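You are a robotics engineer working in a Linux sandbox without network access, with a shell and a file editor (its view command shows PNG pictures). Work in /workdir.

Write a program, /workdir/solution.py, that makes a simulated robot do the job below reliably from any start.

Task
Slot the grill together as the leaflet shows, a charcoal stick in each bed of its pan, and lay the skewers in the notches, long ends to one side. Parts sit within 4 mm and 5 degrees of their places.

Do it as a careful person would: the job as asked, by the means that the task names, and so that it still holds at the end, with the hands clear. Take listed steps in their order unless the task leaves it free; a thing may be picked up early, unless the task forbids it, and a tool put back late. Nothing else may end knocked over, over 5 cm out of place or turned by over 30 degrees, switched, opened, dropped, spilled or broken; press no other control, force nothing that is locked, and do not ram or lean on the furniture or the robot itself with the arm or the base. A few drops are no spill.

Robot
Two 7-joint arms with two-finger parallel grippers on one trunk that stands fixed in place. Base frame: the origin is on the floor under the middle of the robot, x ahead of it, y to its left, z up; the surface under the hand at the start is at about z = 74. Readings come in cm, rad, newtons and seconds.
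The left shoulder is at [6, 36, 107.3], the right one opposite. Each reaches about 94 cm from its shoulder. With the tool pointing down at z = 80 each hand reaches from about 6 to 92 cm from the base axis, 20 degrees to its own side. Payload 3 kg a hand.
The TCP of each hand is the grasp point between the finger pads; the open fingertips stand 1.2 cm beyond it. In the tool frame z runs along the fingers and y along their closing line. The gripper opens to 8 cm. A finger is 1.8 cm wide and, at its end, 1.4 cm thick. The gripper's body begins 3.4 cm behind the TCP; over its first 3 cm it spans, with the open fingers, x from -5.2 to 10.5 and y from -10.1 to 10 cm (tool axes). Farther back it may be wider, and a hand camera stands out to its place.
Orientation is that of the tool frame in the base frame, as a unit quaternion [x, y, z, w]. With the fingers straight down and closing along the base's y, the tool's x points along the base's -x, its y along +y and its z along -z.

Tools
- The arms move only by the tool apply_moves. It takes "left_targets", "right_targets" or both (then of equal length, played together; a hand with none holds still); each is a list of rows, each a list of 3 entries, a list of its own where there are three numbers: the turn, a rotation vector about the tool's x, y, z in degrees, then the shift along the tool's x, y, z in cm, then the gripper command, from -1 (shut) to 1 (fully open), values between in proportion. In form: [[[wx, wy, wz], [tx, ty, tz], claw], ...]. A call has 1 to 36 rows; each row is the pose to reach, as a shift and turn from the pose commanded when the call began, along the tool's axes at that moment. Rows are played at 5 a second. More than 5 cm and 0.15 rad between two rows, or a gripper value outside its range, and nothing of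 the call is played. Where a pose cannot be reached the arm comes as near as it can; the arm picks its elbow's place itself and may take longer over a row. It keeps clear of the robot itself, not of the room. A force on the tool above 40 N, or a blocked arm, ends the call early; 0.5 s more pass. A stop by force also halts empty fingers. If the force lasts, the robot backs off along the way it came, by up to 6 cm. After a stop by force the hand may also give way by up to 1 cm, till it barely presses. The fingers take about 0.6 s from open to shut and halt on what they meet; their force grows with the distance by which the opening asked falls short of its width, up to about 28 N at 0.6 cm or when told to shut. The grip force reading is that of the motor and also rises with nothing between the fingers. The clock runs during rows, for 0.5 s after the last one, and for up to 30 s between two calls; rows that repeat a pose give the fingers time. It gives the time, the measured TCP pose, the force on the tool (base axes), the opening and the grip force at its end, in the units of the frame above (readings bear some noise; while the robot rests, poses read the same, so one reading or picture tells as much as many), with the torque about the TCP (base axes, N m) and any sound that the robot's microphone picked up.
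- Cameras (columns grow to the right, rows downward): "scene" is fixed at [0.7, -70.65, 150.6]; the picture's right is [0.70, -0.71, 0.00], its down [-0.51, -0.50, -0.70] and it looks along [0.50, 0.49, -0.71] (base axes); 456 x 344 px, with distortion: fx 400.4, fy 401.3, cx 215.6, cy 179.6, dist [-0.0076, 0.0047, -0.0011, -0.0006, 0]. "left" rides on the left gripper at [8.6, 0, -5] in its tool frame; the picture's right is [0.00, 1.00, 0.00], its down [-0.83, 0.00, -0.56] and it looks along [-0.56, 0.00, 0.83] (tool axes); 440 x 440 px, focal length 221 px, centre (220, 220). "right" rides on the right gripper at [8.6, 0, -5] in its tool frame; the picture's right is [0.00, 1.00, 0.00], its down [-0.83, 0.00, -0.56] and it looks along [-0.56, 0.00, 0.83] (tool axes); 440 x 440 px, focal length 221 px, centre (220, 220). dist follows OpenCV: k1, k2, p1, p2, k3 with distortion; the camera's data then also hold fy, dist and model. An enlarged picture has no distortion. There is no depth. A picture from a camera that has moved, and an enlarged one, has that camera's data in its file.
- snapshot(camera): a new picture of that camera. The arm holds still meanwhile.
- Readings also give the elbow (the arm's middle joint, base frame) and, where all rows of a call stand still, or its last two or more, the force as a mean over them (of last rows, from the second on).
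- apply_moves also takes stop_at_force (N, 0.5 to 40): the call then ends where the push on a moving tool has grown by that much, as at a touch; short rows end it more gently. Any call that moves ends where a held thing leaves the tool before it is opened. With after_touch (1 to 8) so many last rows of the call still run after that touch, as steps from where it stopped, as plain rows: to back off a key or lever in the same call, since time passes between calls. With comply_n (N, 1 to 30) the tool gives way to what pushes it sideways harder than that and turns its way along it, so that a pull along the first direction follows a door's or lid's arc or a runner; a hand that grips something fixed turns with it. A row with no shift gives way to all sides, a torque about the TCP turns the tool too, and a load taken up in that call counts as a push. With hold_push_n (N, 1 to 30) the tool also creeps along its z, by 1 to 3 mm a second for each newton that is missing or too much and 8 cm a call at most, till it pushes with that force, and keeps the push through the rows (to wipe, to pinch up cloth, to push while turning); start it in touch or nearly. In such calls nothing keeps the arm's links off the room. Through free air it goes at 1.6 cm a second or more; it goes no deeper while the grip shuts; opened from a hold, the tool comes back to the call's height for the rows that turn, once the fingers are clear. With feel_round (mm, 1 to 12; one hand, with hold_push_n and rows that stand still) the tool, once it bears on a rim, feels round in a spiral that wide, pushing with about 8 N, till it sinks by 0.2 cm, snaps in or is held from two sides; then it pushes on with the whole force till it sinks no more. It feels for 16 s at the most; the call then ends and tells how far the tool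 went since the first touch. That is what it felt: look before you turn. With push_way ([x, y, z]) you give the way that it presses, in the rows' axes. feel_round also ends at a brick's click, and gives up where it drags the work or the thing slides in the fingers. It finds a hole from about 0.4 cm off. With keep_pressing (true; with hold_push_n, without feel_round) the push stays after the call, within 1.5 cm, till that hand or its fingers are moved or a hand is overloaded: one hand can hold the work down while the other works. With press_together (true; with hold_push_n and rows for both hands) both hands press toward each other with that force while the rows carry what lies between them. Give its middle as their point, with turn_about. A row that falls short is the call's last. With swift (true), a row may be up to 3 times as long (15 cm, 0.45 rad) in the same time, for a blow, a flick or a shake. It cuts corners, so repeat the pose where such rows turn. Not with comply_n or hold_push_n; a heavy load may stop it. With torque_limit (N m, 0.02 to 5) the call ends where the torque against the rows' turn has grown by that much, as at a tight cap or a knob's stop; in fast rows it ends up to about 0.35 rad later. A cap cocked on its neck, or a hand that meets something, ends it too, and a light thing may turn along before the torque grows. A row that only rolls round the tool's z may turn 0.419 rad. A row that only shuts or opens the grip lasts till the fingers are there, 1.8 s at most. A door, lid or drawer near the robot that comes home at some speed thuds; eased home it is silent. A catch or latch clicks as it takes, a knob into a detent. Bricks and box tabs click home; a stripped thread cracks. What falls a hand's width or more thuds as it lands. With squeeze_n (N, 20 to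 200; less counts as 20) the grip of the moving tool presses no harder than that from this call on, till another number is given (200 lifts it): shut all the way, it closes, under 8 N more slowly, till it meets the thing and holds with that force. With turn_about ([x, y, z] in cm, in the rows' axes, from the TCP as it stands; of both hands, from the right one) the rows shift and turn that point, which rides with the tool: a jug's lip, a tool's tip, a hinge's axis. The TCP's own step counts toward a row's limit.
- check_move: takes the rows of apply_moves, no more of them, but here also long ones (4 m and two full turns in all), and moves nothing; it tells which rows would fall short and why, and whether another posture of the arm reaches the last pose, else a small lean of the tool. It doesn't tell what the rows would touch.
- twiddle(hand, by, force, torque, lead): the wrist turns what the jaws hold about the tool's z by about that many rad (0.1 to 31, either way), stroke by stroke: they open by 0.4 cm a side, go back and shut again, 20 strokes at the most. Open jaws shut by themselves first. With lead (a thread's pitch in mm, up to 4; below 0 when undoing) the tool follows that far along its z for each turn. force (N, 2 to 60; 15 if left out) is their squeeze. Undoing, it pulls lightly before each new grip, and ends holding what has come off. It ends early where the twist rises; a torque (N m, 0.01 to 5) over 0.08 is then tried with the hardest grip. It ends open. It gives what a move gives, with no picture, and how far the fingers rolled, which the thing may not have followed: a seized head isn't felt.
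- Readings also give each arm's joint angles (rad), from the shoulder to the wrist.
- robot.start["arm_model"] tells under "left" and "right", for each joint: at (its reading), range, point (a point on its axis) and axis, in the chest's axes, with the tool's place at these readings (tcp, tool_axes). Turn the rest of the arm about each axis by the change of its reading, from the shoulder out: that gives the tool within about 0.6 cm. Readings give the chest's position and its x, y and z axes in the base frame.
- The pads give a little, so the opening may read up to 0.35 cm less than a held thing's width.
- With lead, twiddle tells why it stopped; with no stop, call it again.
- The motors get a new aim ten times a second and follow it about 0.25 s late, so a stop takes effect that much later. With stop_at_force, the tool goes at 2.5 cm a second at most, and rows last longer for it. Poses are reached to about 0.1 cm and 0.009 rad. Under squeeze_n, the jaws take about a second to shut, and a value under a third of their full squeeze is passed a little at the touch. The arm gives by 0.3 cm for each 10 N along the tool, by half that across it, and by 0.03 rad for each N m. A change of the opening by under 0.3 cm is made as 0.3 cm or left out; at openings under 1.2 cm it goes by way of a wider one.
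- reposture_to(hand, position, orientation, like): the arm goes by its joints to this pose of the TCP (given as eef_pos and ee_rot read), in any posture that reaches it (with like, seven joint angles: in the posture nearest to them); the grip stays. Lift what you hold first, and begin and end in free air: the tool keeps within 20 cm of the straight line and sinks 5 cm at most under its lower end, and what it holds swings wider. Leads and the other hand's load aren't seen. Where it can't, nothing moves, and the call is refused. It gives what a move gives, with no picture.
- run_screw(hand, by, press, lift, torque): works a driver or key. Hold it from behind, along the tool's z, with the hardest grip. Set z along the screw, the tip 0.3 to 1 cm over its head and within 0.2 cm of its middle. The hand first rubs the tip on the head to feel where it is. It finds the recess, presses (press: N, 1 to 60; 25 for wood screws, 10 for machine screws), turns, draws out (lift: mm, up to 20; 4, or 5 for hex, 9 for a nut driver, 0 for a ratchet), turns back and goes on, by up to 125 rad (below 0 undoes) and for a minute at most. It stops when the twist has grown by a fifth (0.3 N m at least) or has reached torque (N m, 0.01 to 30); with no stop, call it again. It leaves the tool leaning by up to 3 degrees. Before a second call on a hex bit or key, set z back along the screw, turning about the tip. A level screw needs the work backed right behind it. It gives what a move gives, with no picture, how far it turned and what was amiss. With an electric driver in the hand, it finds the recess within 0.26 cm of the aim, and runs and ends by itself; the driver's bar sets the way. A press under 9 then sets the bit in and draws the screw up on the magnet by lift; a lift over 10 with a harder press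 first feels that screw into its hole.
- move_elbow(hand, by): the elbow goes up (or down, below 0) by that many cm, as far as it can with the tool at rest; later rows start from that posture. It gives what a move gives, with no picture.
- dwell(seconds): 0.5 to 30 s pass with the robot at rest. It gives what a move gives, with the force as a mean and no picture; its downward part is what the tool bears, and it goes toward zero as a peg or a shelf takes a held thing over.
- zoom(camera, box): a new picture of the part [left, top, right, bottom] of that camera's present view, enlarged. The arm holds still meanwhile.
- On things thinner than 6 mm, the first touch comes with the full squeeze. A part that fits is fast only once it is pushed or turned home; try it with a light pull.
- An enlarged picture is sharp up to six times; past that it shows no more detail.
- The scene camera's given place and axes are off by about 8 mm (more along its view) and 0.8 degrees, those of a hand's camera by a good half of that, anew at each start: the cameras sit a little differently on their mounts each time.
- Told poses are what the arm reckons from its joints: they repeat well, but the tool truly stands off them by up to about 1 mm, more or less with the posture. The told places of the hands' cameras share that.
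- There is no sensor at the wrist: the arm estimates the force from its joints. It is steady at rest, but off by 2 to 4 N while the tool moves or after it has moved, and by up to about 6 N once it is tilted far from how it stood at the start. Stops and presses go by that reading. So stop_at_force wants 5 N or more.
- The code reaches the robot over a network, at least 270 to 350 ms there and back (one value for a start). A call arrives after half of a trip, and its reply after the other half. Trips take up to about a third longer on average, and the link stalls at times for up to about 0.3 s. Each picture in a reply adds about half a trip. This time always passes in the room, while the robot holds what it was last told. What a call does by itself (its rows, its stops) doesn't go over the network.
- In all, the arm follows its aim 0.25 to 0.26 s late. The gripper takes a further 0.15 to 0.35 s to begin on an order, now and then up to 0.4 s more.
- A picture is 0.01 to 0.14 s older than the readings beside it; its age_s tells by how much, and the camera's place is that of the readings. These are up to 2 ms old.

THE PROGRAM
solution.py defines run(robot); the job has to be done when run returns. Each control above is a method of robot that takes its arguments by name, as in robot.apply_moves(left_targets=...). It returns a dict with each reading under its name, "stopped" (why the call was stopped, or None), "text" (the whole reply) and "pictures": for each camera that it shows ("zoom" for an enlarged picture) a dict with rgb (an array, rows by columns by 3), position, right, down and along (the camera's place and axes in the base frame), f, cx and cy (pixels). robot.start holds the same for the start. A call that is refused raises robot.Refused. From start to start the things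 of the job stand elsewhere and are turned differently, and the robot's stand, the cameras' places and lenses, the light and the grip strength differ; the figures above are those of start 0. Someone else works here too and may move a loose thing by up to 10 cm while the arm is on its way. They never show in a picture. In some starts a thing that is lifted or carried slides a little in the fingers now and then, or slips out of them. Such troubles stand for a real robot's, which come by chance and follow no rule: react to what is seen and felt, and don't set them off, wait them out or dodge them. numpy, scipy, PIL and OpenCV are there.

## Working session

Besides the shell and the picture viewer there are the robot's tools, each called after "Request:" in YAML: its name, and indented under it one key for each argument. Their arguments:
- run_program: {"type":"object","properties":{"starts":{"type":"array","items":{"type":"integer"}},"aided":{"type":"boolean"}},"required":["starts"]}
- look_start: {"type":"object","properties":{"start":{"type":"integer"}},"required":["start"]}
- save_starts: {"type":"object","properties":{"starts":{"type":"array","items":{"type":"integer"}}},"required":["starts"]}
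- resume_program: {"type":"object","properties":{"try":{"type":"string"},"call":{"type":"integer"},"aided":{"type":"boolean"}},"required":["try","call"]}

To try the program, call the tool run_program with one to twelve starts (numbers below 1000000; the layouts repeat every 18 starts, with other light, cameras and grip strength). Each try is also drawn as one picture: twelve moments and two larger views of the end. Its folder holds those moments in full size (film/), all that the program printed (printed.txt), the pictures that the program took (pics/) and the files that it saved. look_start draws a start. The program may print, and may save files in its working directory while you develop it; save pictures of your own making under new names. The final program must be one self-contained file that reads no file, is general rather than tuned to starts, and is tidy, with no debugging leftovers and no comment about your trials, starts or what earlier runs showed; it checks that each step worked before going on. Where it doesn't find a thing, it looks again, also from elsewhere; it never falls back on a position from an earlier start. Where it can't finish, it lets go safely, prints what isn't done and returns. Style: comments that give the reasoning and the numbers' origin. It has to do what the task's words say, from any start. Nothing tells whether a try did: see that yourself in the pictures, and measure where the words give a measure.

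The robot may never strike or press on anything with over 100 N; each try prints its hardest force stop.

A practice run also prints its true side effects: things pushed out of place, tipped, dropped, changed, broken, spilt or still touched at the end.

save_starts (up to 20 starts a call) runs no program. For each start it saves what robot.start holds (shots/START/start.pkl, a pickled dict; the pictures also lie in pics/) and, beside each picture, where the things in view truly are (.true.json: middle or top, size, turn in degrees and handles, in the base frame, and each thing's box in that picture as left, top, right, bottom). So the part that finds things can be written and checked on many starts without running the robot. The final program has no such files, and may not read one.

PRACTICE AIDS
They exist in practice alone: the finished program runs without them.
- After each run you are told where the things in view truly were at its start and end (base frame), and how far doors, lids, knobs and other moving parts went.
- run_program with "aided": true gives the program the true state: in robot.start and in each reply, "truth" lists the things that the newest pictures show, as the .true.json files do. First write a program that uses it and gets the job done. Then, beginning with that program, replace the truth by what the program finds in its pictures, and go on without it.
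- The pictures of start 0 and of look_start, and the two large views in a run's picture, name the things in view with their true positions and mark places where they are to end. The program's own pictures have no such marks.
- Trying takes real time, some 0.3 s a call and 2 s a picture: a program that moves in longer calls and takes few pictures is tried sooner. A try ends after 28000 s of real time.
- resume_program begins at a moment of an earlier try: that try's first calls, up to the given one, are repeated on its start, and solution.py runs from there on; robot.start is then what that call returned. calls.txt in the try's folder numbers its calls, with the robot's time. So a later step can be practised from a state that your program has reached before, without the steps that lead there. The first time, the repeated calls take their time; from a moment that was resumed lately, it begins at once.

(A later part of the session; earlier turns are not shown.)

```bash
cd /workdir; ls; wc -l src/*.py; cat dev/build.sh; cat dev/wrap.py
```

```text
__pycache__
dev
pics
runs
shots
solution.py
src
start0
  184 src/a_geom.py
  174 src/b_shapes.py
  264 src/c_view.py
  338 src/d_world.py
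  191 src/e_arm.py
  428 src/f_plan.py
  421 src/g_job.py
 2000 total
#!/bin/sh
# build.sh [dev]
cd /workdir; cat src/[a-z]_*.py > solution.py
[ "$1" = dev ] && cat dev/wrap.py >> solution.py
python -m py_compile solution.py && wc -l solution.py


# ================================================================ development wrapper
import pickle, time, traceback
np.set_printoptions(precision=2, suppress=True, linewidth=200)
_LOG = []
_STATE = {"t": 0, "n": 0, "truth": None, "file": None}
def _log(*a):
    line = " ".join(str(x) for x in a)
    _LOG.append(line)
    if _STATE["file"]: print("#%d t%.0f" % (_STATE["n"], _STATE["t"]), line, file=_STATE["file"], flush=True)
def _p(pose): return "%s y%.1f" % (pose[:3, 3], heading(pose[:3, 0]))
_NAMES = {"base": "grill base", "end plate": "grill end plate", "side plate": "notched side plate", "pan": "charcoal pan", "charcoal stick": "charcoal stick", "skewer": "pork skewer"}
_MID = {"base": (0, 0, 2), "end plate": (0, 0, 5), "side plate": (0, 0, 3.8), "pan": (0, 0, 1.2), "charcoal stick": (0, 0, 0), "skewer": (3.15, 0, 0)}
def _err(name, pose):
    T = _STATE["truth"]
    if not T or name not in _NAMES: return ""
    mid = carry(pose, np.array([_MID[name]], float))[0]
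    c = [np.array(t.get("middle", t.get("centre", t.get("position", [0, 0, 0]))), float) for t in T if t.get("name") == _NAMES[name]]
    return "err %s" % (mid - min(c, key=lambda x: norm(x - mid))) if c else ""
class _Rec:
    def __init__(s, robot):
        s.r, s.calls, s.start, s.Refused = robot, [], robot.start, robot.Refused
    def __getattr__(s, name):
        def call(**kw):
            r = getattr(s.r, name)(**kw)
            s.calls.append((name, kw, {k: v for k, v in r.items() if k != "pictures" and (k != "truth" or name != "apply_moves")}))
            _STATE["n"] += 1; _STATE["t"] = r.get("time", _STATE["t"])
            if r.get("truth") and r.get("pictures"): _STATE["truth"] = r["truth"]
            if "left_eef_pos" in r: _STATE["last"] = r
            extra = [l for l in r["text"].split("\n") if not l.startswith(("left_", "right_", "chest", "time", "left joints", "right joints", "truth"))]
            if name == "apply_moves" and (r["stopped"] or extra): _log("   REPLY", r["stopped"], [e[:200] for e in extra if e != r["stopped"]])
            return r
        return call
def _wrap(cls, name, after):
    f = getattr(cls, name)
    def g(s, *a, **k):
        t = time.process_time(); r = f(s, *a, **k); after(s, r, time.process_time() - t, *a, **k); return r
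    setattr(cls, name, g)
def _after_play(s, r, dt, poses, **k):
    L = _STATE["last"]; m = s.read(L); d = step_between(poses[-1], m)
    _log("  play", s.side[0], len(poses), _p(poses[-1]), "off %.2f %.1f" % (norm(d[:3]), norm(d[3:])), "op", s.opening, "F", L[s.side + "_contact_force"],
         "elb", (np.array(L[s.side + "_elbow"]) - s.joints(m)[1]).round(0), "gentle" if "stop_at_force" in k else "")
_wrap(Arm, "play", _after_play)
_wrap(World, "fit", lambda s, r, dt, shape, pose, spread, views, others: _log(" fit", shape.name, len(views), _p(r[0]), "step", step_between(pose, r[0]), "sup %.2f" % r[1], _err(shape.name, r[0])))
_FITS, _VIEWS = [], {}
def _keep(s, r, dt, shape, pose, spread, views, others):
    for v in views:
        if not hasattr(v, "kept"): v.kept = dict(rgb=v.rgb.astype(np.uint8), f=v.focal, centre=v.centre, hand=v.hand, wood=v.wood)
    _FITS.append(dict(n=_STATE["n"], name=shape.name, guess=pose, spread=spread, views=[dict(v.kept, camera=v.camera.copy()) for v in views], others=others, pose=r[0], support=r[1], truth=_STATE["truth"],
        things=[(t.shape.name, t.pose) for t in s.things]))
_wrap(World, "fit", _keep)
_wrap(World, "search", lambda s, r, dt, shape, rests, *a, **k: _log("SEARCH%d" % (len(rests) // 200) if len(rests) > 9 else "search", shape.name, "none" if r[1] is None else "%s up %s merit %.2f %s" % (_p(r[1]), r[1][:3, 2], r[0], _err(shape.name, r[1])), "%.1fs" % dt))
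_wrap(Arm, "reposture", lambda s, r, dt: _log("REPOSTURE", s.side, s.angles, _p(s.pose)))
_wrap(Arm, "calibrate", lambda s, r, dt: _log("mount", s.side, step_between(CAMERA_MOUNT, s.mount)))
_wrap(Job, "next_plan", lambda s, r, dt: _log("PLAN", r and "%s %s cost %.1f from %s to %s grip %s" % (r.arm.side, r.thing.shape.name, r.cost, _p(r.thing.pose), _p(r.target), step_between(DOWN, r.grip.pick)), "%.1fs" % dt))
def _tinit(s, *a):
    Exception.__init__(s, *a); _log("TROUBLE", *a); print("#%d" % _STATE["n"], end=" ")
Trouble.__init__ = _tinit
_run = run
def run(robot):
    _STATE["file"] = open("log.txt", "w"); rec = _Rec(robot); t = time.process_time()
    try:
        _run(rec)
    except Exception:
        _log(traceback.format_exc()); print(traceback.format_exc()[-600:])
    finally:
        pickle.dump((robot.start, rec.calls), open("rec.pkl", "wb")); pickle.dump(_FITS, open("fits.pkl", "wb"))
        print("calls", len(rec.calls), "time %.0f cpu %.0f" % (_STATE["t"], time.process_time() - t))
```

```bash
cd /workdir; cat src/a_geom.py src/b_shapes.py
```

```text
"""Builds the skewer grill of the leaflet: end plates, pan, charcoal, side plates, skewers.

Lengths are in cm and poses are 4x4 matrices in the base frame. The parts' sizes were measured
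in calibrated close-ups of the hand cameras; the robot's figures come from its description.
"""
import itertools
from collections import namedtuple

import cv2
import numpy as np
from numpy.linalg import inv, norm
from scipy.ndimage import gaussian_filter1d, grey_dilation
from scipy.spatial.transform import Rotation

TABLE = 74.0
UP = np.array([0.0, 0.0, 1.0])
# The tool with its fingers straight down; its camera then looks ahead along x.
DOWN = np.diag([-1.0, 1, -1, 1])


class Trouble(Exception):
    """A step did not work out."""


# ---------------------------------------------------------------- geometry

def shift(x=0.0, y=0.0, z=0.0):
    pose = np.eye(4)
    pose[:3, 3] = x, y, z
    return pose


def turn(x=0.0, y=0.0, z=0.0):
    """The pose of a rotation vector given in degrees."""
    pose = np.eye(4)
    pose[:3, :3] = Rotation.from_rotvec([x, y, z], degrees=True).as_matrix()
    return pose


def steps_to_poses(steps):
    """Poses of steps (x, y, z, then a rotation vector in degrees), one or many."""
    steps = np.asarray(steps, float)
    poses = np.zeros(steps.shape[:-1] + (4, 4))
    turns = Rotation.from_rotvec(steps[..., 3:].reshape(-1, 3), degrees=True)
    poses[..., :3, :3] = turns.as_matrix().reshape(steps.shape[:-1] + (3, 3))
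    poses[..., :3, 3] = steps[..., :3]
    poses[..., 3, 3] = 1
    return poses


def spin(degrees):
    """Turns about z, one or many."""
    return steps_to_poses(np.multiply.outer(degrees, np.eye(6)[5]))


def step_between(start, end):
    """The step, in the axes of start, that leads to end."""
    change = inv(start) @ end
    return np.r_[change[:3, 3], Rotation.from_matrix(change[:3, :3]).as_rotvec(degrees=True)]


def close(first, second, distance, angle):
    step = step_between(first, second)
    return norm(step[:3]) <= distance and norm(step[3:]) <= angle


def carry(pose, points):
    """Points of a frame (or of many frames), as the outer frame has them."""
    return points @ np.swapaxes(pose[..., :3, :3], -1, -2) + pose[..., None, :3, 3]


def unit(vectors):
    return vectors / np.maximum(norm(vectors, axis=-1, keepdims=True), 1e-9)


def dot(first, second):
    return (first * second).sum(-1)


def heading(vectors):
    return np.degrees(np.arctan2(vectors[..., 1], vectors[..., 0]))


def lattice(xs, ys, zs):
    return np.array(list(itertools.product(*map(np.atleast_1d, (xs, ys, zs)))), float)


CUBE = lattice((-1, 1), (-1, 1), (-1, 1))


def box(x, y, z, pose=np.eye(4)):
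    """A one-box solid. Each span is (low, high), or a half size about zero.

    A solid is an array of boxes, each the matrix that maps the cube of +-1 onto it, so that
    pose @ solid moves it.
    """
    spans = np.array([span if np.ndim(span) else (-span, span) for span in (x, y, z)], float)
    return (pose @ shift(*spans.mean(1)) @ np.diag([*np.ptp(spans, axis=1) / 2, 1]))[None]


def frames(origins, along, across):
    """Poses with their x along and their y across, which are square to each other."""
    x, y = unit(along), unit(across)
    poses = np.tile(np.eye(4), (len(origins), 1, 1))
    poses[:, :3] = np.stack([x, y, np.cross(x, y), origins], -1)
    return poses


def join(solids):
    return np.concatenate([np.zeros((0, 4, 4)), *solids])


def stack(poses):
    return np.reshape(list(poses), (-1, 4, 4))


def swept(poses, solid):
    """The solid at all of these poses."""
    return join(poses[:, None] @ solid)


def clearance(first, second):
    """The gap between two solids by separating axes: never more than the true one."""
    apart = first[:, None, :3, 3] - second[None, :, :3, 3]
    radius = [norm(solid[:, :3, :3], axis=(1, 2)) for solid in (first, second)]
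    i, j = np.nonzero(norm(apart, axis=2) < radius[0][:, None] + radius[1] + 5)
    if not len(i):
        return 5.0
    a, b = first[i, :3, :3].swapaxes(1, 2), second[j, :3, :3].swapaxes(1, 2)
    sides = np.concatenate([a, b], 1)
    axes = unit(np.concatenate([sides, np.cross(a[:, :, None], b[:, None]).reshape(-1, 9, 3)], 1))
    gaps = abs(axes @ apart[i, j, :, None])[..., 0] - abs(axes @ sides.swapaxes(1, 2)).sum(2)
    return min(5.0, np.where(norm(axes, axis=2) > 0.5, gaps, -np.inf).max(1).min())


def hidden(points, eye, solid):
    """Which points have a box of the solid between them and the eye."""
    if not len(points):
        return np.zeros(0, bool)
    # Only boxes near the cone from the eye round the points can hide any.
    middle, offsets = points.mean(0), solid[:, :3, 3] - eye
    ahead = np.clip(offsets @ (middle - eye) / np.sum((middle - eye) ** 2), 0, 1)[:, None]
    beside = norm(offsets - ahead * (middle - eye), axis=1) - norm(solid[:, :3, :3], axis=(1, 2))
    solid = solid[beside < ahead[:, 0] * norm(points - middle, axis=1).max() + 2]
    into = inv(solid)
    start = carry(into, points)
    way = carry(into, eye[None]) - start
    way[abs(way) < 1e-9] = 1e-9
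    # The boxes are shrunk by 0.6 mm, so that they do not hide their own edges.
    size = np.maximum(1 - 0.06 / norm(solid[:, :3, :3], axis=1), 0.2)[:, None]
    low, high = (-size - start) / way, (size - start) / way
    enter, leave = np.minimum(low, high).max(2), np.maximum(low, high).min(2)
    return (np.maximum(enter, 0) < np.minimum(leave, 1)).any(0)


def edge(start, end, faces=(UP, UP), crease=True, spacing=0.3):
    """Samples of an edge: point, direction, the normals of its two faces, and whether it shows
    when both of these face the camera (on black things only the outline does)."""
    start, end = np.array(start, float), np.array(end, float)
    count = max(1, round(norm(end - start) / spacing))
    points = start + ((np.arange(count) + 0.5) / count)[:, None] * (end - start)
    rest = np.r_[unit(end - start), faces[0], faces[1], crease]
    return np.hstack([points, np.tile(rest, (count, 1))])


def carry_edges(pose, edges):
    moved = edges.copy()
    moved[:, :12] = (edges[:, :12].reshape(-1, 4, 3) @ pose[:3, :3].T).reshape(-1, 12)
    moved[:, :3] += pose[:3, 3]
    return moved


def prism(outline, low, high, pose, crease=False, spacing=0.3):
    """The edges of an anticlockwise outline in the xy plane of pose, drawn out along its z."""
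    corners = np.c_[outline, np.zeros(len(outline))]
    following = np.roll(corners, -1, 0)
    normals = unit(np.cross(following - corners, UP))
    edges = []
    for k, (a, b) in enumerate(zip(corners, following)):
        edges += [edge(a + z * UP, b + z * UP, (normals[k], side * UP), crease, spacing)
                  for z, side in ((low, -1), (high, 1))]
        if np.cross(normals[k - 1], normals[k])[2] > 0:
            edges.append(edge(a + low * UP, a + high * UP, normals[[k - 1, k]], crease, spacing))
    return carry_edges(pose, np.vstack(edges))


# ---------------------------------------------------------------- shapes

class Shape:
    """What a kind of thing is like, in its own frame (x along its length, z up).

    solid serves for collisions and for what it hides, edges for fitting, and patches for finding
    it: (colour, weight, points), the colour being expected there or, under a weight below zero,
    not expected. The first patch has the colour by which the thing is looked for. A round thing
    has a core, inside its surface, for what it hides of itself. standing has the patches of a
    thing that looks different in its slot.
    """

    def __init__(self, name, solid, edges=np.zeros((0, 13)), patches=(), core=None, standing=None):
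        self.name, self.solid, self.edges, self.patches = name, solid, edges, patches
        self.core = solid if core is None else core
        self.standing = standing or patches
        self.corners = carry(solid, CUBE).reshape(-1, 3)
        # In each of the six directions, the step that moves the farthest corner by 1 cm.
        levers = norm(np.cross(self.corners[:, None], np.eye(3)), axis=2).max(0)
        self.unit_step = np.r_[1, 1, 1, np.degrees(1 / levers)]


def both(*values):
    return [side * value for value in values for side in (1, -1)]


def plate(half, vents, crease):
    """The edges of an upright plate, from the right half of its outline (bottom to top) and the
    middles of its 8 mm vent holes."""
    hole = 0.42 * np.array([(np.sin(a), np.cos(a)) for a in (np.arange(8) + 0.5) * np.pi / 4])
    outlines = [np.array(half + [(-x, z) for x, z in half[::-1]])] + [hole + vent for vent in vents]
    return np.vstack([prism(outline, -0.15, 0.15, turn(x=90), crease) for outline in outlines])


def fourfold(lines):
    """Level edges seen from above, each with its mirror images in x and y."""
    return np.vstack([edge(*(np.array(line) * [x, y, 1])) for line in lines
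                      for x in (1, -1) for y in (1, -1)])


def lathe(profile, sides=16):
    """The edges of a body turned about x, from its profile of (x, radius)."""
    def round_x(x, radius, k):
        angle = 2 * np.pi * k / sides
        return np.array([x, radius * np.cos(angle), radius * np.sin(angle)])

    slopes = [(r0 - r1, x1 - x0) for (x0, r0), (x1, r1) in itertools.pairwise(profile)]
    normals = unit(np.array([(-1, 0), *slopes, (1, 0)]))
    edges = []
    for k, (n, point) in itertools.product(range(sides), enumerate(profile)):
        edges.append(edge(round_x(*point, k), round_x(*point, k + 1),
                          [round_x(*normal, k + 0.5) for normal in normals[n:n + 2]], False))
        if n:
            edges.append(edge(round_x(*profile[n - 1], k), round_x(*point, k),
                              [round_x(*normals[n], k + half) for half in both(0.5)], False))
    return np.vstack(edges)


SLOTS = both(12.5)
SLITS = both(4.5)
# The outer beds are at 8.4; a little farther in, the finger has more room at the pan's wall.
BEDS = both(2.8, 8.35)
NOTCHES = 3.4 * np.arange(-3, 4)

BASE = Shape(
    "base",
    join([box(15, 7.5, (0, 1.6))] + [box(1.8, 7.2, (1.6, 4), shift(x)) for x in SLOTS]),
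    fourfold([((0, y, 1.63), (9.6, y, 1.63)) for y in (6.5, 7.39)]
             + [((10.54, 0, 1.65), (10.54, 6, 1.65))]
             + [((x, 0, 4), (x, 5.5, 4)) for x in (10.92, 12.09, 12.9, 14.04)]
             + [((11.2, y, 4), (13.8, y, 4)) for y in (6.32, 7.04)]
             + [((x, 5.87, 4), (x + 0.7, 5.87, 4)) for x in (11.1, 13.1)]),
    [("brown", 1, lattice(both(11.5, 13.5), np.arange(-6, 7, 2), 4)),
     ("grey", 1, lattice(np.arange(-8, 9, 4), (-5.5, 0, 5.5), 1.6))])

END_PLATE = Shape(
    "end plate",
    join([box(6, 0.15, (0, 7))] + [box(1.95, 0.15, (7, 10), shift(x)) for x in both(4.05)]),
    plate([(6, 0), (6, 10), (5.08, 10), (4.69, 9.2), (4.69, 7.5), (4.31, 7.5), (4.31, 9.2),
           (3.92, 10), (2.68, 10), (2.05, 8.5), (2.05, 7)],
          [(1.8 * k, 3.7) for k in range(-2, 3)], crease=False),
    [("black", 1, np.vstack([lattice(both(1.8, 5.3), 0, (2.5, 4.8, 6.3)),
                             lattice(both(3.3), 0, (7.5, 9))])),
     ("black", -0.5, np.vstack([lattice(both(7.2), 0, (3, 6, 9)), lattice(both(3.5), 0, 11.5)]))])

SIDE_PLATE = Shape(
    "side plate",
    box(14.5, 0.15, (0, 7.6)),
    plate([(11.92, 0), (12.31, 0.8), (12.31, 2.5), (12.69, 2.5), (12.69, 0.8), (13.08, 0),
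           (14.5, 0), (14.5, 7.6)]
          + [(x + dx, z) for x in NOTCHES[:3:-1] for dx, z in ((1.2, 7.6), (0, 6.4), (-1.2, 7.6))]
          + [(1.2, 7.6), (0.01, 6.4)],
          [(1.7 * k, 3) for k in range(-6, 7)], crease=True),
    [("grey", 1, lattice(both(1.7, 5.1, 8.5, 11.6, 13.8), 0, (0.7, 4.5, 6.9))),
     ("grey", -0.4, np.vstack([lattice(both(3, 9), 0, (-1, 8.6)), lattice(both(15.5), 0, (2, 6))])),
     ("grey", -0.3, lattice(NOTCHES, 0, 7.3))],
    # Upright, its faces mirror the table, and only its top edge is grey.
    standing=[("grey", weight, lattice(both(1.7, 5.1, 8.5, 12, 13, 14), y, 7.6))
              for weight, y in ((1, 0), (-0.5, both(0.8)))])

PAN = Shape(
    "pan",
    join([box(12, 4, (0, 0.4))]
         + [box(12, 0.15, (0, 2.4), shift(y=y)) for y in both(3.85)]
         + [box(0.15, 4, (0, 2.4), shift(x)) for x in both(11.85)]
         + [box(0.9, 2, (2.1, 2.4), shift(x)) for x in both(12.9)]
         + [box(1.1, 3.6, (0.4, 1.1), shift(x)) for x in (0, *both(5.6, 10.9))]),
    fourfold([((x, 0, 1.11), (x, 3.4, 1.11)) for x in (1.11, 4.49, 6.7, 10.09)]
             + [((x, 3.62, 1.11), (x + length, 3.62, 1.11)) for x, length in ((0, 1), (4.6, 2), (10.2, 1))]
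             + [((0, y, 2.39), (11.4, y, 2.39)) for y in (3.84, 3.99)]
             + [((11.8, 0, 2.39), (11.8, 3.4, 2.39)), ((12, 2.2, 2.39), (12, 3.4, 2.39)),
                ((13.79, 0, 2.41), (13.79, 2, 2.41)), ((12.2, 2, 2.41), (13.8, 2, 2.41))]),
    [("grey", 1, np.vstack([lattice(both(0.3, 5.6, 10.8), (-3, 0, 3), 1.2),
                            lattice(both(13), both(1.2), 2.4)])),
     ("grey", -0.7, np.vstack([lattice(both(3, 9), both(5.6), 1.2), lattice(both(15), both(1), 2.4)]))])

# A charcoal stick is a hexagonal prism that lies on a flat; its frame is at its middle.
STICK = Shape(
    "charcoal stick",
    join([box(3.3, 0.866, 1.5, turn(x=angle)) for angle in (0, 60, 120)]),
    prism(1.72 * np.array([(np.sin(a), -np.cos(a)) for a in np.arange(6) * np.pi / 3]), -3.29, 3.29,
          turn(y=90)),
    [("black", 1, lattice(both(0.9, 2.7), both(0.9), 0)),
     ("black", -0.7, np.vstack([lattice(both(0.9, 2.7), both(3), 0),
                                lattice(both(4.8), both(0.8), 0)]))])

# A skewer's frame is at the middle of the meat, with x toward the long end.
SKEWER = Shape(
    "skewer",
    join([box((-6.2, 12.5), 0.42, 0.42), box(3.3, 1.05, 1.05)]),
    lathe([(-6.22, 0.46), (-3.62, 0.46), (-2.66, 0.99), (-1.2, 1.06), (1.2, 1.06), (2.66, 0.99),
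           (3.62, 0.46), (12.51, 0.39)]),
    [("meat", 1, lattice(both(0.9, 2.6), both(0.45), 0)),
     ("stalk", 1, lattice([-5.6, -4.4, *np.linspace(4.4, 11.9, 6)], 0, 0)),
     ("meat", -0.3, lattice(both(1.3), both(1.8), 0))],
    core=box(3, 0.68, 0.68))

HOLDER = Shape("plate holder", join([box(7, 8.2, (0, 0.8)), box(5.1, 8.2, (0, 2.5))]))
# The plates stand 4 cm apart on the holder's floor, the end plates side by side.
HOLDER_PLACES = [(shape, shift(0, y, 0.8)) for shape, y in
                 ((END_PLATE, -6), (END_PLATE, -2), (SIDE_PLATE, 2), (SIDE_PLATE, 6))]

TRAY = Shape(
    "skewer board",
    box(15.5, 10.4, (0, 1)),
    fourfold([((0, 10, 1), (15, 10, 1)), ((15.1, 0, 1), (15.1, 10, 1))]),
    [("green", 1, np.vstack([lattice(both(2.1, 6.4, 10.7), both(3, 9.2), 1), lattice(both(14.4), both(3, 9.2), 1)])),
     ("green", -1, np.vstack([lattice(both(4, 12), both(11), 1), lattice(both(16.2), both(3, 8), 1)]))])

# The leaflet is an A3 tent card that leans back by 25 degrees; its frame is at its front foot.
LEAFLET_FACE = turn(x=-25)
LEAFLET = Shape(
    "leaflet",
    join([box(21.2, (0, 0.3), (0, 30), LEAFLET_FACE), box(21.2, (0, 19), (0, 0.2)),
          box(21.2, (8, 19), (0, 17))]),
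    carry_edges(LEAFLET_FACE, np.vstack(
        [edge(a, b, [(0, -1, 0)] * 2, spacing=0.6) for a, b in
         (((-21, 0, 0.1), (21, 0, 0.1)), ((21, 0, 0), (21, 0, 29)), ((-21, 0, 0), (-21, 0, 29)))])),
    [("white", 1, carry(LEAFLET_FACE, np.vstack([lattice(np.linspace(-20, 20, 9), 0, 1.2),
                                                 lattice(both(20.2, 10.3), 0, (6, 11))]))),
     ("wood", 0.7, lattice(np.linspace(-20, 20, 9), -1.2, 0)),
     ("wood", 0.7, lattice(both(22.5, 25), (1, 3, 5), 0))])


def hand_solid(opening):
    """The gripper in its tool frame: fingertips, shafts, palm, and the two boxes on its sides."""
    half = opening / 2
    fingers = [box(1.1, np.sort(side * (half + np.array(y))), z) for side in (1, -1)
               for y, z in (((0, 1.32), (-0.65, 1.2)), ((0.6, 1.9), (-1.45, -0.65)),
                            ((1.1, 2.4), (-3.4, -1.45)))]
    return join(fingers + [box(1.8, 10.1, (-4.4, -3.35)), box(2.7, 10.2, (-10, -4.4)),
                           box((-5.3, 0), 4.5, (-10, -4.6)), box((0, 10.6), 2.5, (-9.5, -4.2))])
```

```bash
cd /workdir; cat src/c_view.py
```

```text
# ---------------------------------------------------------------- pictures

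# Colours as ranges of lightness, red over green, and green over blue. All three are logarithms
# relative to the table's wood in the same camera, which cancels exposure and colour cast.
COLOURS = {
    "wood": ((-0.6, 0.4), (-0.08, 0.07), (-0.14, 0.13)),
    "black": ((-9, -0.66), (-0.3, 0.04), (-0.5, -0.08)),
    "grey": ((-0.7, 0.8), (-0.24, -0.05), (-0.4, -0.16)),
    "white": ((-0.2, 0.8), (-0.24, -0.05), (-0.45, -0.16)),
    "brown": ((-9, -0.1), (0.06, 9), (-0.3, 9)),
    "meat": ((-0.6, 9), (0.03, 9), (-0.4, -0.08)),
    "stalk": ((-0.45, 9), (-0.32, -0.1), (-0.13, 9)),
    "green": ((-9, 0.1), (-9, -0.19), (-0.28, 9)),
}
COLOUR_SOFTNESS = 0.2, 0.04, 0.06


def tints(logs):
    return np.stack([logs.mean(-1), logs[..., 0] - logs[..., 1], logs[..., 1] - logs[..., 2]], -1)


def wood_colour(views):
    """The commonest warm colour of the table in front of the robot, as logarithms."""
    spots = lattice(np.arange(45, 85), np.arange(-45, 50), TABLE)
    logs = np.log(np.vstack([view.sample(view.rgb, spots)[0][view.frames(view.project(spots))]
                             for view in views]) + 4)
    warmth = logs[:, 0] - logs[:, 2]
    colour = np.median(logs[warmth > np.median(warmth)], 0)
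    for _ in range(8):
        weights = np.exp(-0.5 * np.square(tints(logs - colour) / COLOUR_SOFTNESS).sum(1))
        colour = weights @ logs / weights.sum()
    return colour


class View:
    """A picture with the pose of its camera (x right, y down, z along the view)."""

    def __init__(self, picture, camera, hand=join([]), wood=None):
        self.rgb = np.asarray(picture["rgb"], np.float32)
        self.focal = picture["f"]
        self.centre = np.array([picture["cx"], picture["cy"]]) - 0.5
        self.size = np.array(self.rgb.shape[1::-1])
        self.camera = camera
        self.hand = hand
        self.wood = wood
        self.maps = {}
        # The root evens out the grain and brings up edges in dark places.
        self.tones = np.sqrt(self.rgb * 255)

    @property
    def eye(self):
        return self.camera[:3, 3]

    def project(self, points):
        local = (points - self.eye) @ self.camera[:3, :3]
        return local[..., :2] / np.maximum(local[..., 2:], 0.5) * self.focal + self.centre

    def frames(self, pixels, margin=0):
        return ((pixels >= margin) & (pixels <= self.size - 1 - margin)).all(-1)

    def at_height(self, pixels, height):
        rays = np.c_[(pixels - self.centre) / self.focal, np.ones(len(pixels))]
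        rays = rays @ self.camera[:3, :3].T
        return self.eye + rays * (height - self.eye[2]) / np.minimum(rays[:, 2:], -0.01)

    def sample(self, image, points):
        """The image's values where the points appear, and which of them are in the picture."""
        pixels = self.project(points)
        columns, rows = np.moveaxis(np.clip(pixels + 0.5, 0, self.size - 1).astype(int), -1, 0)
        return image[rows, columns], self.frames(pixels)

    def colour_map(self, colour):
        """How well each pixel has that colour, from 0 to 1."""
        if colour not in self.maps:
            tint = tints(np.log(cv2.GaussianBlur(self.rgb, (0, 0), 0.6) + 4) - self.wood)
            low, high = np.transpose(COLOURS[colour])
            inside = np.minimum(tint - low, high - tint) / COLOUR_SOFTNESS + 0.5
            self.maps[colour] = np.clip(inside, 0, 1).prod(2).astype(np.float32)
        return self.maps[colour]

    def uncovered(self, solid):
        """The pixels that show neither the solid nor the camera's own hand."""
        mask = np.ones(self.rgb.shape[:2], np.uint8)
        boxes = carry(join([solid, self.hand]), CUBE)
        for corners in boxes[((boxes - self.eye) @ self.camera[:3, 2]).max(1) > 0.5]:
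            outline = cv2.convexHull(np.rint(self.project(corners)).astype(np.int32))
            cv2.fillConvexPoly(mask, outline, 0)
        return cv2.erode(mask, None)

    def visible_edges(self, pose, edges, solid, most=500):
        """Those edge samples of a thing at pose that this view shows past the solid."""
        placed = carry_edges(pose, edges)
        sight = unit(self.eye - placed[:, :3])
        facing = (placed[:, 6:12].reshape(-1, 2, 3) * sight[:, None]).sum(2) > 0
        shown = np.where(placed[:, 12] > 0, facing.any(1), facing.sum(1) == 1)
        shown &= abs((sight * placed[:, 3:6]).sum(1)) < 0.97
        shown &= self.frames(self.project(placed[:, :3]), 5)
        shown[shown] = ~hidden(placed[shown, :3], self.eye, join([solid, self.hand]))
        chosen = np.flatnonzero(shown)
        return edges[chosen[np.linspace(0, len(chosen) - 1, min(most, len(chosen))).astype(int)]]

    def contrast_across(self, pose, edges, reach):
        """For each edge sample: the contrast at half-pixel offsets across its picture, out to
        reach, and how many pixels it moves that way for each unit of a step of the pose."""
        def pixels_at(step):
            return self.project(carry(pose @ steps_to_poses(step), edges[:, :3]))

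        pixels = pixels_at(np.zeros(6))
        along = unit(self.project(carry(pose, edges[:, :3] + 0.01 * edges[:, 3:6])) - pixels)
        across = along[:, ::-1] * [-1, 1]
        rates = ((pixels_at(0.01 * np.eye(6)) - pixels) * across).sum(2).T / 0.01
        offsets = np.arange(-2 * reach - 6, 2 * reach + 7) / 2
        line = pixels[:, None] + offsets[:, None] * across[:, None]
        tones = sum(cv2.remap(self.tones, (line + k * along[:, None]).astype(np.float32), None,
                              cv2.INTER_LINEAR, borderMode=cv2.BORDER_REPLICATE)
                    for k in (-2, -1, 0, 1, 2)) / 5
        slope = gaussian_filter1d(tones, 1.6, axis=1, order=1)[:, 6:-6]
        return 2 * norm(slope, axis=2), rates


def best_step(contrast, rates, spread, prior, rng):
    """The step that puts most edge samples on contrast, by a search from blurred to sharp."""
    merit = np.log(contrast / (contrast + 6) + 1e-3)
    middle, rows = contrast.shape[1] // 2, np.arange(len(rates))
    steps = np.vstack([np.zeros(6), rng.normal(size=(3000, 6)) * spread])
    for blur in (6, 4, 2.5, 1.5, 1, 0.6):
        # Peaks are widened, not averaged: an average would favour cluttered places.
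        bell = -np.square(np.arange(-int(5 * blur), int(5 * blur) + 1) / 2 / blur) / 2
        widened = np.exp(grey_dilation(merit, structure=bell[None]))
        columns = np.clip(np.rint(2 * steps @ rates.T).astype(int) + middle, 0, 2 * middle)
        score = widened[rows, columns].mean(1) - 0.001 * prior(steps)
        best = steps[np.argsort(-score)[:100]]
        scatter = inv(rates.T @ rates / len(rates) / (0.35 * blur) ** 2 + np.diag(4 / spread ** 2))
        jitter = rng.normal(size=(1400, 6)) @ np.linalg.cholesky(scatter).T
        steps = np.vstack([best, np.repeat(best, 14, 0) + jitter])
    return best[0]


def nearest_peaks(contrast):
    """The offset in pixels of each row's likeliest peak, and whether it has one."""
    middle = contrast.shape[1] // 2
    before, here, after = contrast[:, :-2], contrast[:, 1:-1], contrast[:, 2:]
    offsets = np.arange(1 - middle, middle) / 2
    merit = ((here >= before) & (here > after)) * np.sqrt(here) * np.exp(-offsets ** 2 / 6)
    at = np.arange(len(contrast)), merit.argmax(1)
    bend = np.minimum(before[at] - 2 * here[at] + after[at], -1e-6)
    # A contrast of 3 is about twice what the grain of a plain surface gives.
    found = (merit[at] > 0) & (here[at] > 3)
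    return (offsets[at[1]] + 0.25 * (before[at] - after[at]) / bend) * found, found


def fit_edges(pose, spread, sights):
    """Fits a model to pictures. spread is the doubt about pose, as a step in its own axes;
    sights(pose) gives the views with the edge samples that each shows.

    Returns the pose and the share of the samples that lie on an edge of the picture.
    """
    first, spread, rng = pose, np.maximum(spread, 1e-3), np.random.default_rng(0)

    def measure(reach):
        parts = [view.contrast_across(pose, edges, reach) for view, edges in seen if len(edges)]
        return [np.vstack(column) for column in zip(*parts)]

    for scale in (1, 0.4, 0, 0, 0):
        seen = sights(pose)
        if sum(len(edges) for _, edges in seen) < 12:
            return first, 0.0
        gone = step_between(first, pose)
        contrast, rates = measure(4)
        if scale:
            reach = np.clip(3 * scale * np.percentile(norm(rates * spread, axis=1), 90), 6, 80)
            step = best_step(*measure(int(reach)), scale * spread,
                             lambda steps: (((gone + steps) / spread) ** 2).sum(1), rng)
        else:
            offsets, found = nearest_peaks(contrast)
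            step = np.zeros(6)
            for _ in range(6):
                # Cauchy weights; neighbouring samples share their errors, hence the 0.2.
                weights = 0.2 * found / (0.5 + (offsets - rates @ step) ** 2)
                normal = rates.T @ (rates * weights[:, None]) + np.diag(spread ** -2.0)
                step = np.linalg.solve(normal, rates.T @ (weights * offsets) - gone / spread ** 2)
        pose = pose @ steps_to_poses(step)
    return pose, np.mean(found & (abs(offsets - rates @ step) < 1))


def colour_share(colour, points, views, masks, doubt=1e-6):
    """How well points have a colour, as the mean of the views that show them, and how many do.
    With doubt, a point counts for less the fewer views show it."""
    total = count = 0
    for view, mask in zip(views, masks):
        value, framed = view.sample(np.where(mask, view.colour_map(colour), -1), points)
        shown = framed & (value >= 0)
        total, count = total + value * shown, count + shown
    return total / (count + doubt), count


def likeness(shape, poses, views, masks):
    """How well the pictures have the shape's colours at each of these poses; 1 at the most."""
    score = sum(weight * colour_share(colour, carry(poses, points), views, masks, 0.2)[0].mean(-1)
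                for colour, weight, points in shape.patches)
    return score / sum(max(weight, 0) for _, weight, _ in shape.patches)


def likeliest_pose(shape, rests, spread, views, masks, allowed, rng):
    """Searches for a shape that lies as one of the rests, shifted and turned on the table.

    Guesses put a point of its first patch on a pixel of that colour. The best ones are bred, by
    steps in proportion to the spread, in the directions in which that is not slight.
    """
    colour, _, points = shape.patches[0]
    guesses, count = [], 60000 // len(views)
    for view, mask in zip(views, masks):
        pixels = np.argwhere(view.colour_map(colour) * mask > 0.5)[:, ::-1]
        if len(pixels):
            poses = spin(rng.uniform(0, 360, count)) @ rng.choice(rests, count)
            anchors = carry(poses, rng.choice(points, (count, 1)))[:, 0]
            spots = view.at_height(rng.choice(pixels, count), anchors[:, 2:])
            poses[:, :3, 3] += spots - anchors
            agreed = colour_share(colour, spots, views, masks)[0] > 0.4
            guesses.append(poses[agreed & allowed(poses)])
    poses = rng.permutation(join(guesses))[:12000]
    if not len(poses):
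        return None
    for scatter in (2.5, 1.7, 1.1, 0.6, 0.3, 0):
        best = poses[np.argsort(-likeness(shape, poses, views, masks))[:150]]
        steps = rng.normal(size=(1500, 6)) * scatter * spread * (spread > 0.1)
        poses = np.resize(best, (1500, 4, 4)) @ steps_to_poses(steps)
        poses = join([best, poses[allowed(poses)]])
    return best[0]


# The hand camera as the robot's description gives it, in the tool frame.
CAMERA_MOUNT = shift(8.6, 0, -5) @ turn(y=-34.2) @ turn(z=90)
# Edges of a finger that this camera sees (x, y outward from the pad's face, z), and the palm's.
FINGER_EDGES = [
    ((1.09, 0.06, -0.574), (1.113, 0.672, -0.591)), ((1.036, 0.807, -0.45), (1.033, 0.811, 0.8)),
    ((0.776, 0.108, 1.122), (0.891, 0.718, 1.047)), ((1.024, 1.295, -0.45), (1.012, 1.295, 0.749)),
    ((-0.628, 0.076, -0.567), (-0.618, 0.578, -0.585)),
    ((1.047, 1.466, -0.661), (1.172, 2.246, -2.024)),
    ((-0.709, 0.717, -0.669), (-0.781, 1.186, -1.476)),
    ((1.186, 2.35, -2.254), (1.166, 2.357, -3.003))]
PALM_EDGE = (1.645, -5, -3.377), (1.645, 5, -3.377)


def true_mount(pictures):
    """Where a hand camera sits in the tool frame, from (picture, opening) pairs of the fingers."""
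    seen = []
    for picture, opening in pictures:
        lines = [(np.array(line) + [0, opening / 2, 0]) * [1, side, 1]
                 for line in FINGER_EDGES for side in (1, -1)]
        edges = np.vstack([edge(*line, spacing=norm(line[1] - line[0]) / 8) for line in lines]
                          + [edge(*PALM_EDGE, spacing=0.25)])
        seen.append((View(picture, np.eye(4)), carry_edges(inv(CAMERA_MOUNT), edges)))

    def sights(pose):
        return [(view, edges[view.frames(view.project(carry(pose, edges[:, :3])), 5)])
                for view, edges in seen]

    # The description has the mounts off by a good half of 8 mm and 0.8 degrees, most along the view.
    error, support = max((fit_edges(shift(z=depth), [0.35, 0.35, 0.45, 0.3, 0.3, 0.3], sights)
                          for depth in (-0.8, 0, 0.8)), key=lambda fit: fit[1])
    return CAMERA_MOUNT @ inv(error), support
```

```bash
cd /workdir; cat src/d_world.py
```

```text
# ---------------------------------------------------------------- what stands where

class Thing:
    """A shape at a pose. It rides with its parent (the base, the holder or a hand), if any, and
    it is askew if it has fallen so that it does not lie level."""

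    def __init__(self, shape, pose, parent=None, askew=False):
        self.shape, self.parent, self.askew = shape, parent, askew
        self.pose = pose
        # The grips that have failed on it, and a factor on how far it may be off its place.
        self.failed, self.slack = [], 1

    @property
    def pose(self):
        return self.parent.pose @ self.local if self.parent else self.local

    @pose.setter
    def pose(self, pose):
        self.local = inv(self.parent.pose) @ pose if self.parent else pose

    @property
    def solid(self):
        return self.pose @ self.shape.solid

    @property
    def spread(self):
        """The doubt about its pose after a survey."""
        return 0.3 * self.shape.unit_step if self.askew else lying_spread(self.shape)

    def attach(self, parent):
        pose = self.pose
        self.parent, self.askew = parent, False
        self.pose = pose


def assembled(shape, parts):
    """One shape of a thing and of the (shape, pose) parts that ride with it. Only plates have so
    little play in their seats that their edges tell where the whole stands."""
    members = [(shape, np.eye(4))] + parts
    return Shape(shape.name, join([pose @ member.solid for member, pose in members]),
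                 np.vstack([carry_edges(pose, member.edges) for member, pose in members
                            if member is shape or member in PLATES]),
                 [(colour, weight, carry(pose, points)) for member, pose in members
                  for colour, weight, points in member.standing],
                 join([pose @ member.core for member, pose in members]))


def righted(shape, pose):
    """A pose that fills the same place, rolled as far upright as the shape's symmetry allows."""
    roll = np.degrees(np.arctan2(pose[2, 1], pose[2, 2]))
    return pose @ turn(x=-{SKEWER.name: roll, STICK.name: 60 * round(roll / 60)}.get(shape.name, 0))


def lowest(shape, poses):
    return carry(poses, shape.corners)[..., 2].min(-1)


def at_rest(shape):
    """The pose in which a shape lies on a level floor at the origin; a plate lies on its face."""
    pose = turn(x=90 * (shape in PLATES))
    return shift(z=-lowest(shape, pose)) @ pose


def lying_spread(shape):
    """The doubt about a thing that was seen lying there; a skewer may lean on the board's edge."""
    swing = 40 / np.ptp(shape.corners[:, 0])
    if shape is SKEWER:
        return np.array([0.4, 0.3, 0.05, 0.01, 1, 2])
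    if shape in PLATES:
        return np.array([0.4, 0.02, 0.4, 0.05, swing, 0.05])
    return np.array([0.4, 0.4, 0.02 if shape is STICK else 0.05, 0.05, 0.05, swing])


# What the job has. Large things come first, since what is found is left out of later searches.
INVENTORY = [(BASE, 1), (LEAFLET, 1), (HOLDER, 1), (PAN, 1), (TRAY, 1), (SIDE_PLATE, 2),
             (END_PLATE, 2), (SKEWER, 7), (STICK, 4)]
SMALL = SKEWER, STICK
PLATES = END_PLATE, SIDE_PLATE
# How far a part that was let go may have settled from where it was held.
SETTLED = [0.3, 0.3, 0.2, 1.5, 1.5, 1.5]
# The merit of a find is the share of its edges plus that of its colours that the pictures show.
Find = namedtuple("Find", "merit pose")
NOTHING = Find(1.15, None)
TABLE_SOLID = box((0, 130), 100, (TABLE - 5, TABLE))


class World:
    """The things found so far, and the finding and measuring of them in pictures."""

    def __init__(self):
        self.things, self.lost = [], []
        self.footholds = np.zeros((0, 2), np.float32)
        self.rng = np.random.default_rng(0)

    def all(self, shape):
        return [thing for thing in self.things if thing.shape is shape]

    @property
    def base(self):
        return next(iter(self.all(BASE)), None)

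    def riders(self, thing):
        return [other for other in self.things if other.parent is thing]

    def group(self, thing):
        return [thing, *self.riders(thing)]

    def solid(self, *without):
        """Everything but these things, their riders, and what is in a hand."""
        return join([thing.solid for thing in self.things
                     if thing not in without and thing.parent not in without
                     and not isinstance(thing.parent, Arm)])

    def whole(self, thing):
        return assembled(thing.shape, [(rider.shape, rider.local) for rider in self.riders(thing)])

    def vacant_slots(self):
        """(parent, shape, pose) of the slots for plates in the holder and the grill that hold none."""
        slots = [(holder, *place) for holder in self.all(HOLDER) for place in HOLDER_PLACES]
        slots += [(base, shape, place) for base in self.all(BASE)
                  for shape, places in leaflet_steps(1) if shape in PLATES for place in places]
        return [(parent, shape, parent.pose @ slot) for parent, shape, slot in slots
                if all(abs((inv(slot) @ plate.local)[1, 3]) > 2
                       for plate in self.riders(parent) if plate.shape is shape)]

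    def inside_table(self, place):
        """How far a place lies inside the ring of places where things stood, all on the table."""
        outline = cv2.convexHull(self.footholds)
        return cv2.pointPolygonTest(outline, (float(place[0]), float(place[1])), True)

    def fit(self, shape, pose, spread, views, others):
        """The pose that fits the pictures' edges, and the share of the edges that they show."""
        def sights(guess):
            solid = join([others, guess @ shape.core])
            return [(view, view.visible_edges(guess, shape.edges, solid, 900 // len(views)))
                    for view in views]

        pose, support = fit_edges(pose, np.array(spread, float), sights)
        return righted(shape, pose), support

    def floor(self, places):
        """The height of what lies under these places: the table, or the skewer board on it."""
        on_board = [(abs(carry(inv(board.solid[0]), places)[:, :2]) < 1).all(1)
                    for board in self.all(TRAY)]
        return TABLE + sum(on_board, np.zeros(len(places)))

    def lying(self, shape, pose):
        """The pose made level and set down."""
        floor = self.floor(pose[None, :3, 3])[0] if shape in SMALL else TABLE
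        return shift(*pose[:2, 3], floor) @ spin(heading(pose[:3, 0])) @ at_rest(shape)

    def guess(self, thing):
        return thing.pose if thing.parent or thing.askew else self.lying(thing.shape, thing.pose)

    def sight(self, thing, views, spread):
        """The pose in which the views show a thing with its riders, or None if they do not."""
        guess = self.guess(thing)
        loads = [other.solid for other in self.things
                 if isinstance(other.parent, Arm) and other is not thing]
        shape, others = self.whole(thing), join([self.solid(thing), *loads])
        best, bar = None, 0.5
        # After a middling fit it may be farther off than thought, but that has to fit much better.
        for scale in (1, np.where(np.array(spread) > 0.1, 3, 1)):
            pose, support = self.fit(shape, guess, np.multiply(spread, scale), views, others)
            if support > bar:
                best, bar = pose, support + 0.12
            if bar > 0.9:
                break
            bar = max(bar, 0.75)
        return best

    def expect(self, thing, views, spread):
        pose = self.sight(thing, views, spread)
        if pose is None:
            raise Trouble(f"the {thing.shape.name} is not where it should be")
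        return pose

    def measure(self, thing, views, spread):
        thing.pose = self.expect(thing, views, spread)

    def masks(self, views, *without):
        return [view.uncovered(self.solid(*without, *self.all(TRAY))) for view in views]

    def confirm(self, shape, guess, spread, views, masks, *without):
        """The find near a guess that both edges and colours bear out. Since strong edges nearby
        can draw a fit away, a second one keeps close to the guess."""
        best = NOTHING
        for scale in (1, 0.2):
            pose, support = self.fit(shape, guess, scale * spread, views, self.solid(*without))
            like = likeness(shape, pose, views, masks)
            if min(like, support) > 0.45 and like + support > best.merit:
                best = Find(like + support, pose)
        return best

    def search(self, shape, rests, spread, possible, views, masks, *without):
        """The find of a shape that lies as one of the rests, at a pose that is possible."""
        refuted = []

        def allowed(poses):
            # Nearer than 22 cm stands the robot itself.
            places = poses[:, :3, 3]
            return np.all([possible(poses), places[:, 0] > 22, norm(places[:, :2], axis=1) < 130,
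                           *(norm(places - place, axis=1) > 3 for place in refuted)], 0)

        for _ in range(3):
            guess = likeliest_pose(shape, rests, spread, views, masks, allowed, self.rng)
            if guess is None:
                break
            find = self.confirm(shape, guess, spread, views, masks, *without)
            if find is not NOTHING:
                return find
            refuted.append(guess[:3, 3])
        return NOTHING

    def search_level(self, shape, views, *without):
        """Looks for a thing that lies level on the table or, if it is small, on the board."""
        def on_floor(poses):
            floor = self.floor(poses[:, :3, 3]) if shape in SMALL else TABLE
            return abs(poses[:, 2, 3] - at_rest(shape)[2, 3] - floor) < 0.5

        rests = stack(shift(z=TABLE + board) @ at_rest(shape) for board in (0, shape in SMALL))
        return self.search(shape, rests, lying_spread(shape), on_floor, views,
                           self.masks(views, *without), *without)

    def search_askew(self, lost, views, on_grill):
        """Looks for a thing that lies anyhow near where it was lost: on the table or on something
        low, or else on the grill. There only the parts of its own colour can be masked out."""
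        shape, colour = lost.shape, lost.shape.patches[0][0]
        if on_grill:
            heights, middle, radius = range(2, 15), self.base.pose[:3, 3], 19
            alike = join(thing.solid for thing in self.things if thing.shape is LEAFLET
                         or any(patch[0] == colour for patch in thing.shape.patches))
            masks = [view.uncovered(alike) for view in views]
        else:
            heights, middle, radius, masks = range(3), lost.pose[:3, 3], 25, self.masks(views)

        def near(poses):
            height = lowest(shape, poses) - TABLE
            return ((norm((poses[:, :3, 3] - middle)[:, :2], axis=1) < radius)
                    & (height > heights[0] - 0.7) & (height < heights[-1] + 1.3))

        tilts = steps_to_poses(self.rng.normal(size=(200, 6)) * [0, 0, 0, 25, 15, 0])
        rests = stack(shift(z=TABLE + height - lowest(shape, tilt)) @ tilt
                      for tilt in tilts @ at_rest(shape) for height in heights)
        return self.search(shape, rests, 0.6 * shape.unit_step, near, views, masks)

    def lose(self, thing):
        """Notes that it is no longer known where a thing is."""
        thing.attach(None)
        self.things.remove(thing)
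        self.lost.append(thing)

    def enter(self, shape, pose, parent=None, askew=False):
        """Notes a find. If it is a thing that was lost, its failed grips still count."""
        thing = Thing(shape, pose, parent, askew)
        for lost in [lost for lost in self.lost if lost.shape is shape][:1]:
            self.lost.remove(lost)
            thing.failed = lost.failed
        self.things.append(thing)
        return thing

    def check_table(self, views):
        """Checks what stands on the table. What a grip has failed on is looked for afresh."""
        for thing in [thing for thing in self.things if thing.failed]:
            if thing.parent in (None, *self.all(HOLDER)):
                self.lose(thing)
        for thing in [thing for thing in self.things if thing.parent is None]:
            if self.riders(thing):
                pose = self.sight(thing, views, thing.spread)
                if pose is None:
                    pose = self.search_level(self.whole(thing), views, thing).pose
                if pose is not None:
                    thing.pose = pose
            elif thing.shape is not HOLDER:
                pose = self.confirm(thing.shape, self.guess(thing), thing.spread, views,
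                                    self.masks(views, thing), thing).pose
                if pose is None:
                    self.lose(thing)
                else:
                    thing.pose = pose

    def check_grill(self, views):
        """Checks the loose parts that lie uppermost on the grill. A close look has told their
        places better than a survey does, so they count as moved only if they are far off."""
        parts = self.riders(self.base) if self.base else []
        covered = any(part.shape is SKEWER for part in parts)
        for part in parts:
            if part.shape is SKEWER or part.shape is STICK and not covered:
                pose = self.sight(part, views, SETTLED)
                if pose is None:
                    self.lose(part)
                elif not close(pose, part.pose, 0.6, 6):
                    part.pose = pose

    def check_slots(self, views):
        """Looks for lost plates in the vacant slots of the holder and the grill, anywhere along
        them. A plate that is there shows over two thirds of its edges, one that is not under half."""
        for parent, shape, slot in self.vacant_slots():
            if len(self.all(shape)) < 2:
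                fits = [self.fit(shape, slot @ shift(x), [0.6, 0.3, 0.05, 1, 0.1, 1],
                                 views, self.solid()) for x in (0, *both(1.5, 3))]
                pose, support = max(fits, key=lambda fit: fit[1])
                if support > 0.58:
                    self.enter(shape, pose, parent)

    def find(self, shape, views):
        """Looks for one more thing of this shape; returns whether there is one."""
        parts = HOLDER_PLACES if shape is HOLDER else []
        best = level = self.search_level(assembled(shape, parts) if parts else shape, views)
        parent = None
        for lost in [lost for lost in self.lost if lost.shape is shape]:
            # With its greater freedom, a leaning pose has to fit clearly better than a level one.
            rival = self.search_askew(lost, views, on_grill=False)
            if rival.merit > best.merit + 0.15:
                best = rival
            if best is NOTHING and self.base:
                best, parent = self.search_askew(lost, views, on_grill=True), self.base
                break
        if best is NOTHING:
            return False
        thing = self.enter(shape, best.pose, parent, askew=best is not level)
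        self.things += [Thing(part, best.pose @ place, thing) for part, place in parts]
        # What is large stands on the table with all of its foot; a skewer may overhang.
        foot = carry(best.pose, shape.corners * (shape is not SKEWER))[:, :2]
        self.footholds = np.vstack([self.footholds, foot], dtype=np.float32)
        return True

    def take_stock(self, views):
        """Checks what is known and looks for what is not; returns whether all things are found."""
        self.check_table(views)
        self.check_grill(views)
        self.check_slots(views)
        for shape, count in INVENTORY:
            while len(self.all(shape)) < count and self.find(shape, views):
                pass
        return not self.lost and all(len(self.all(shape)) == count for shape, count in INVENTORY)
```

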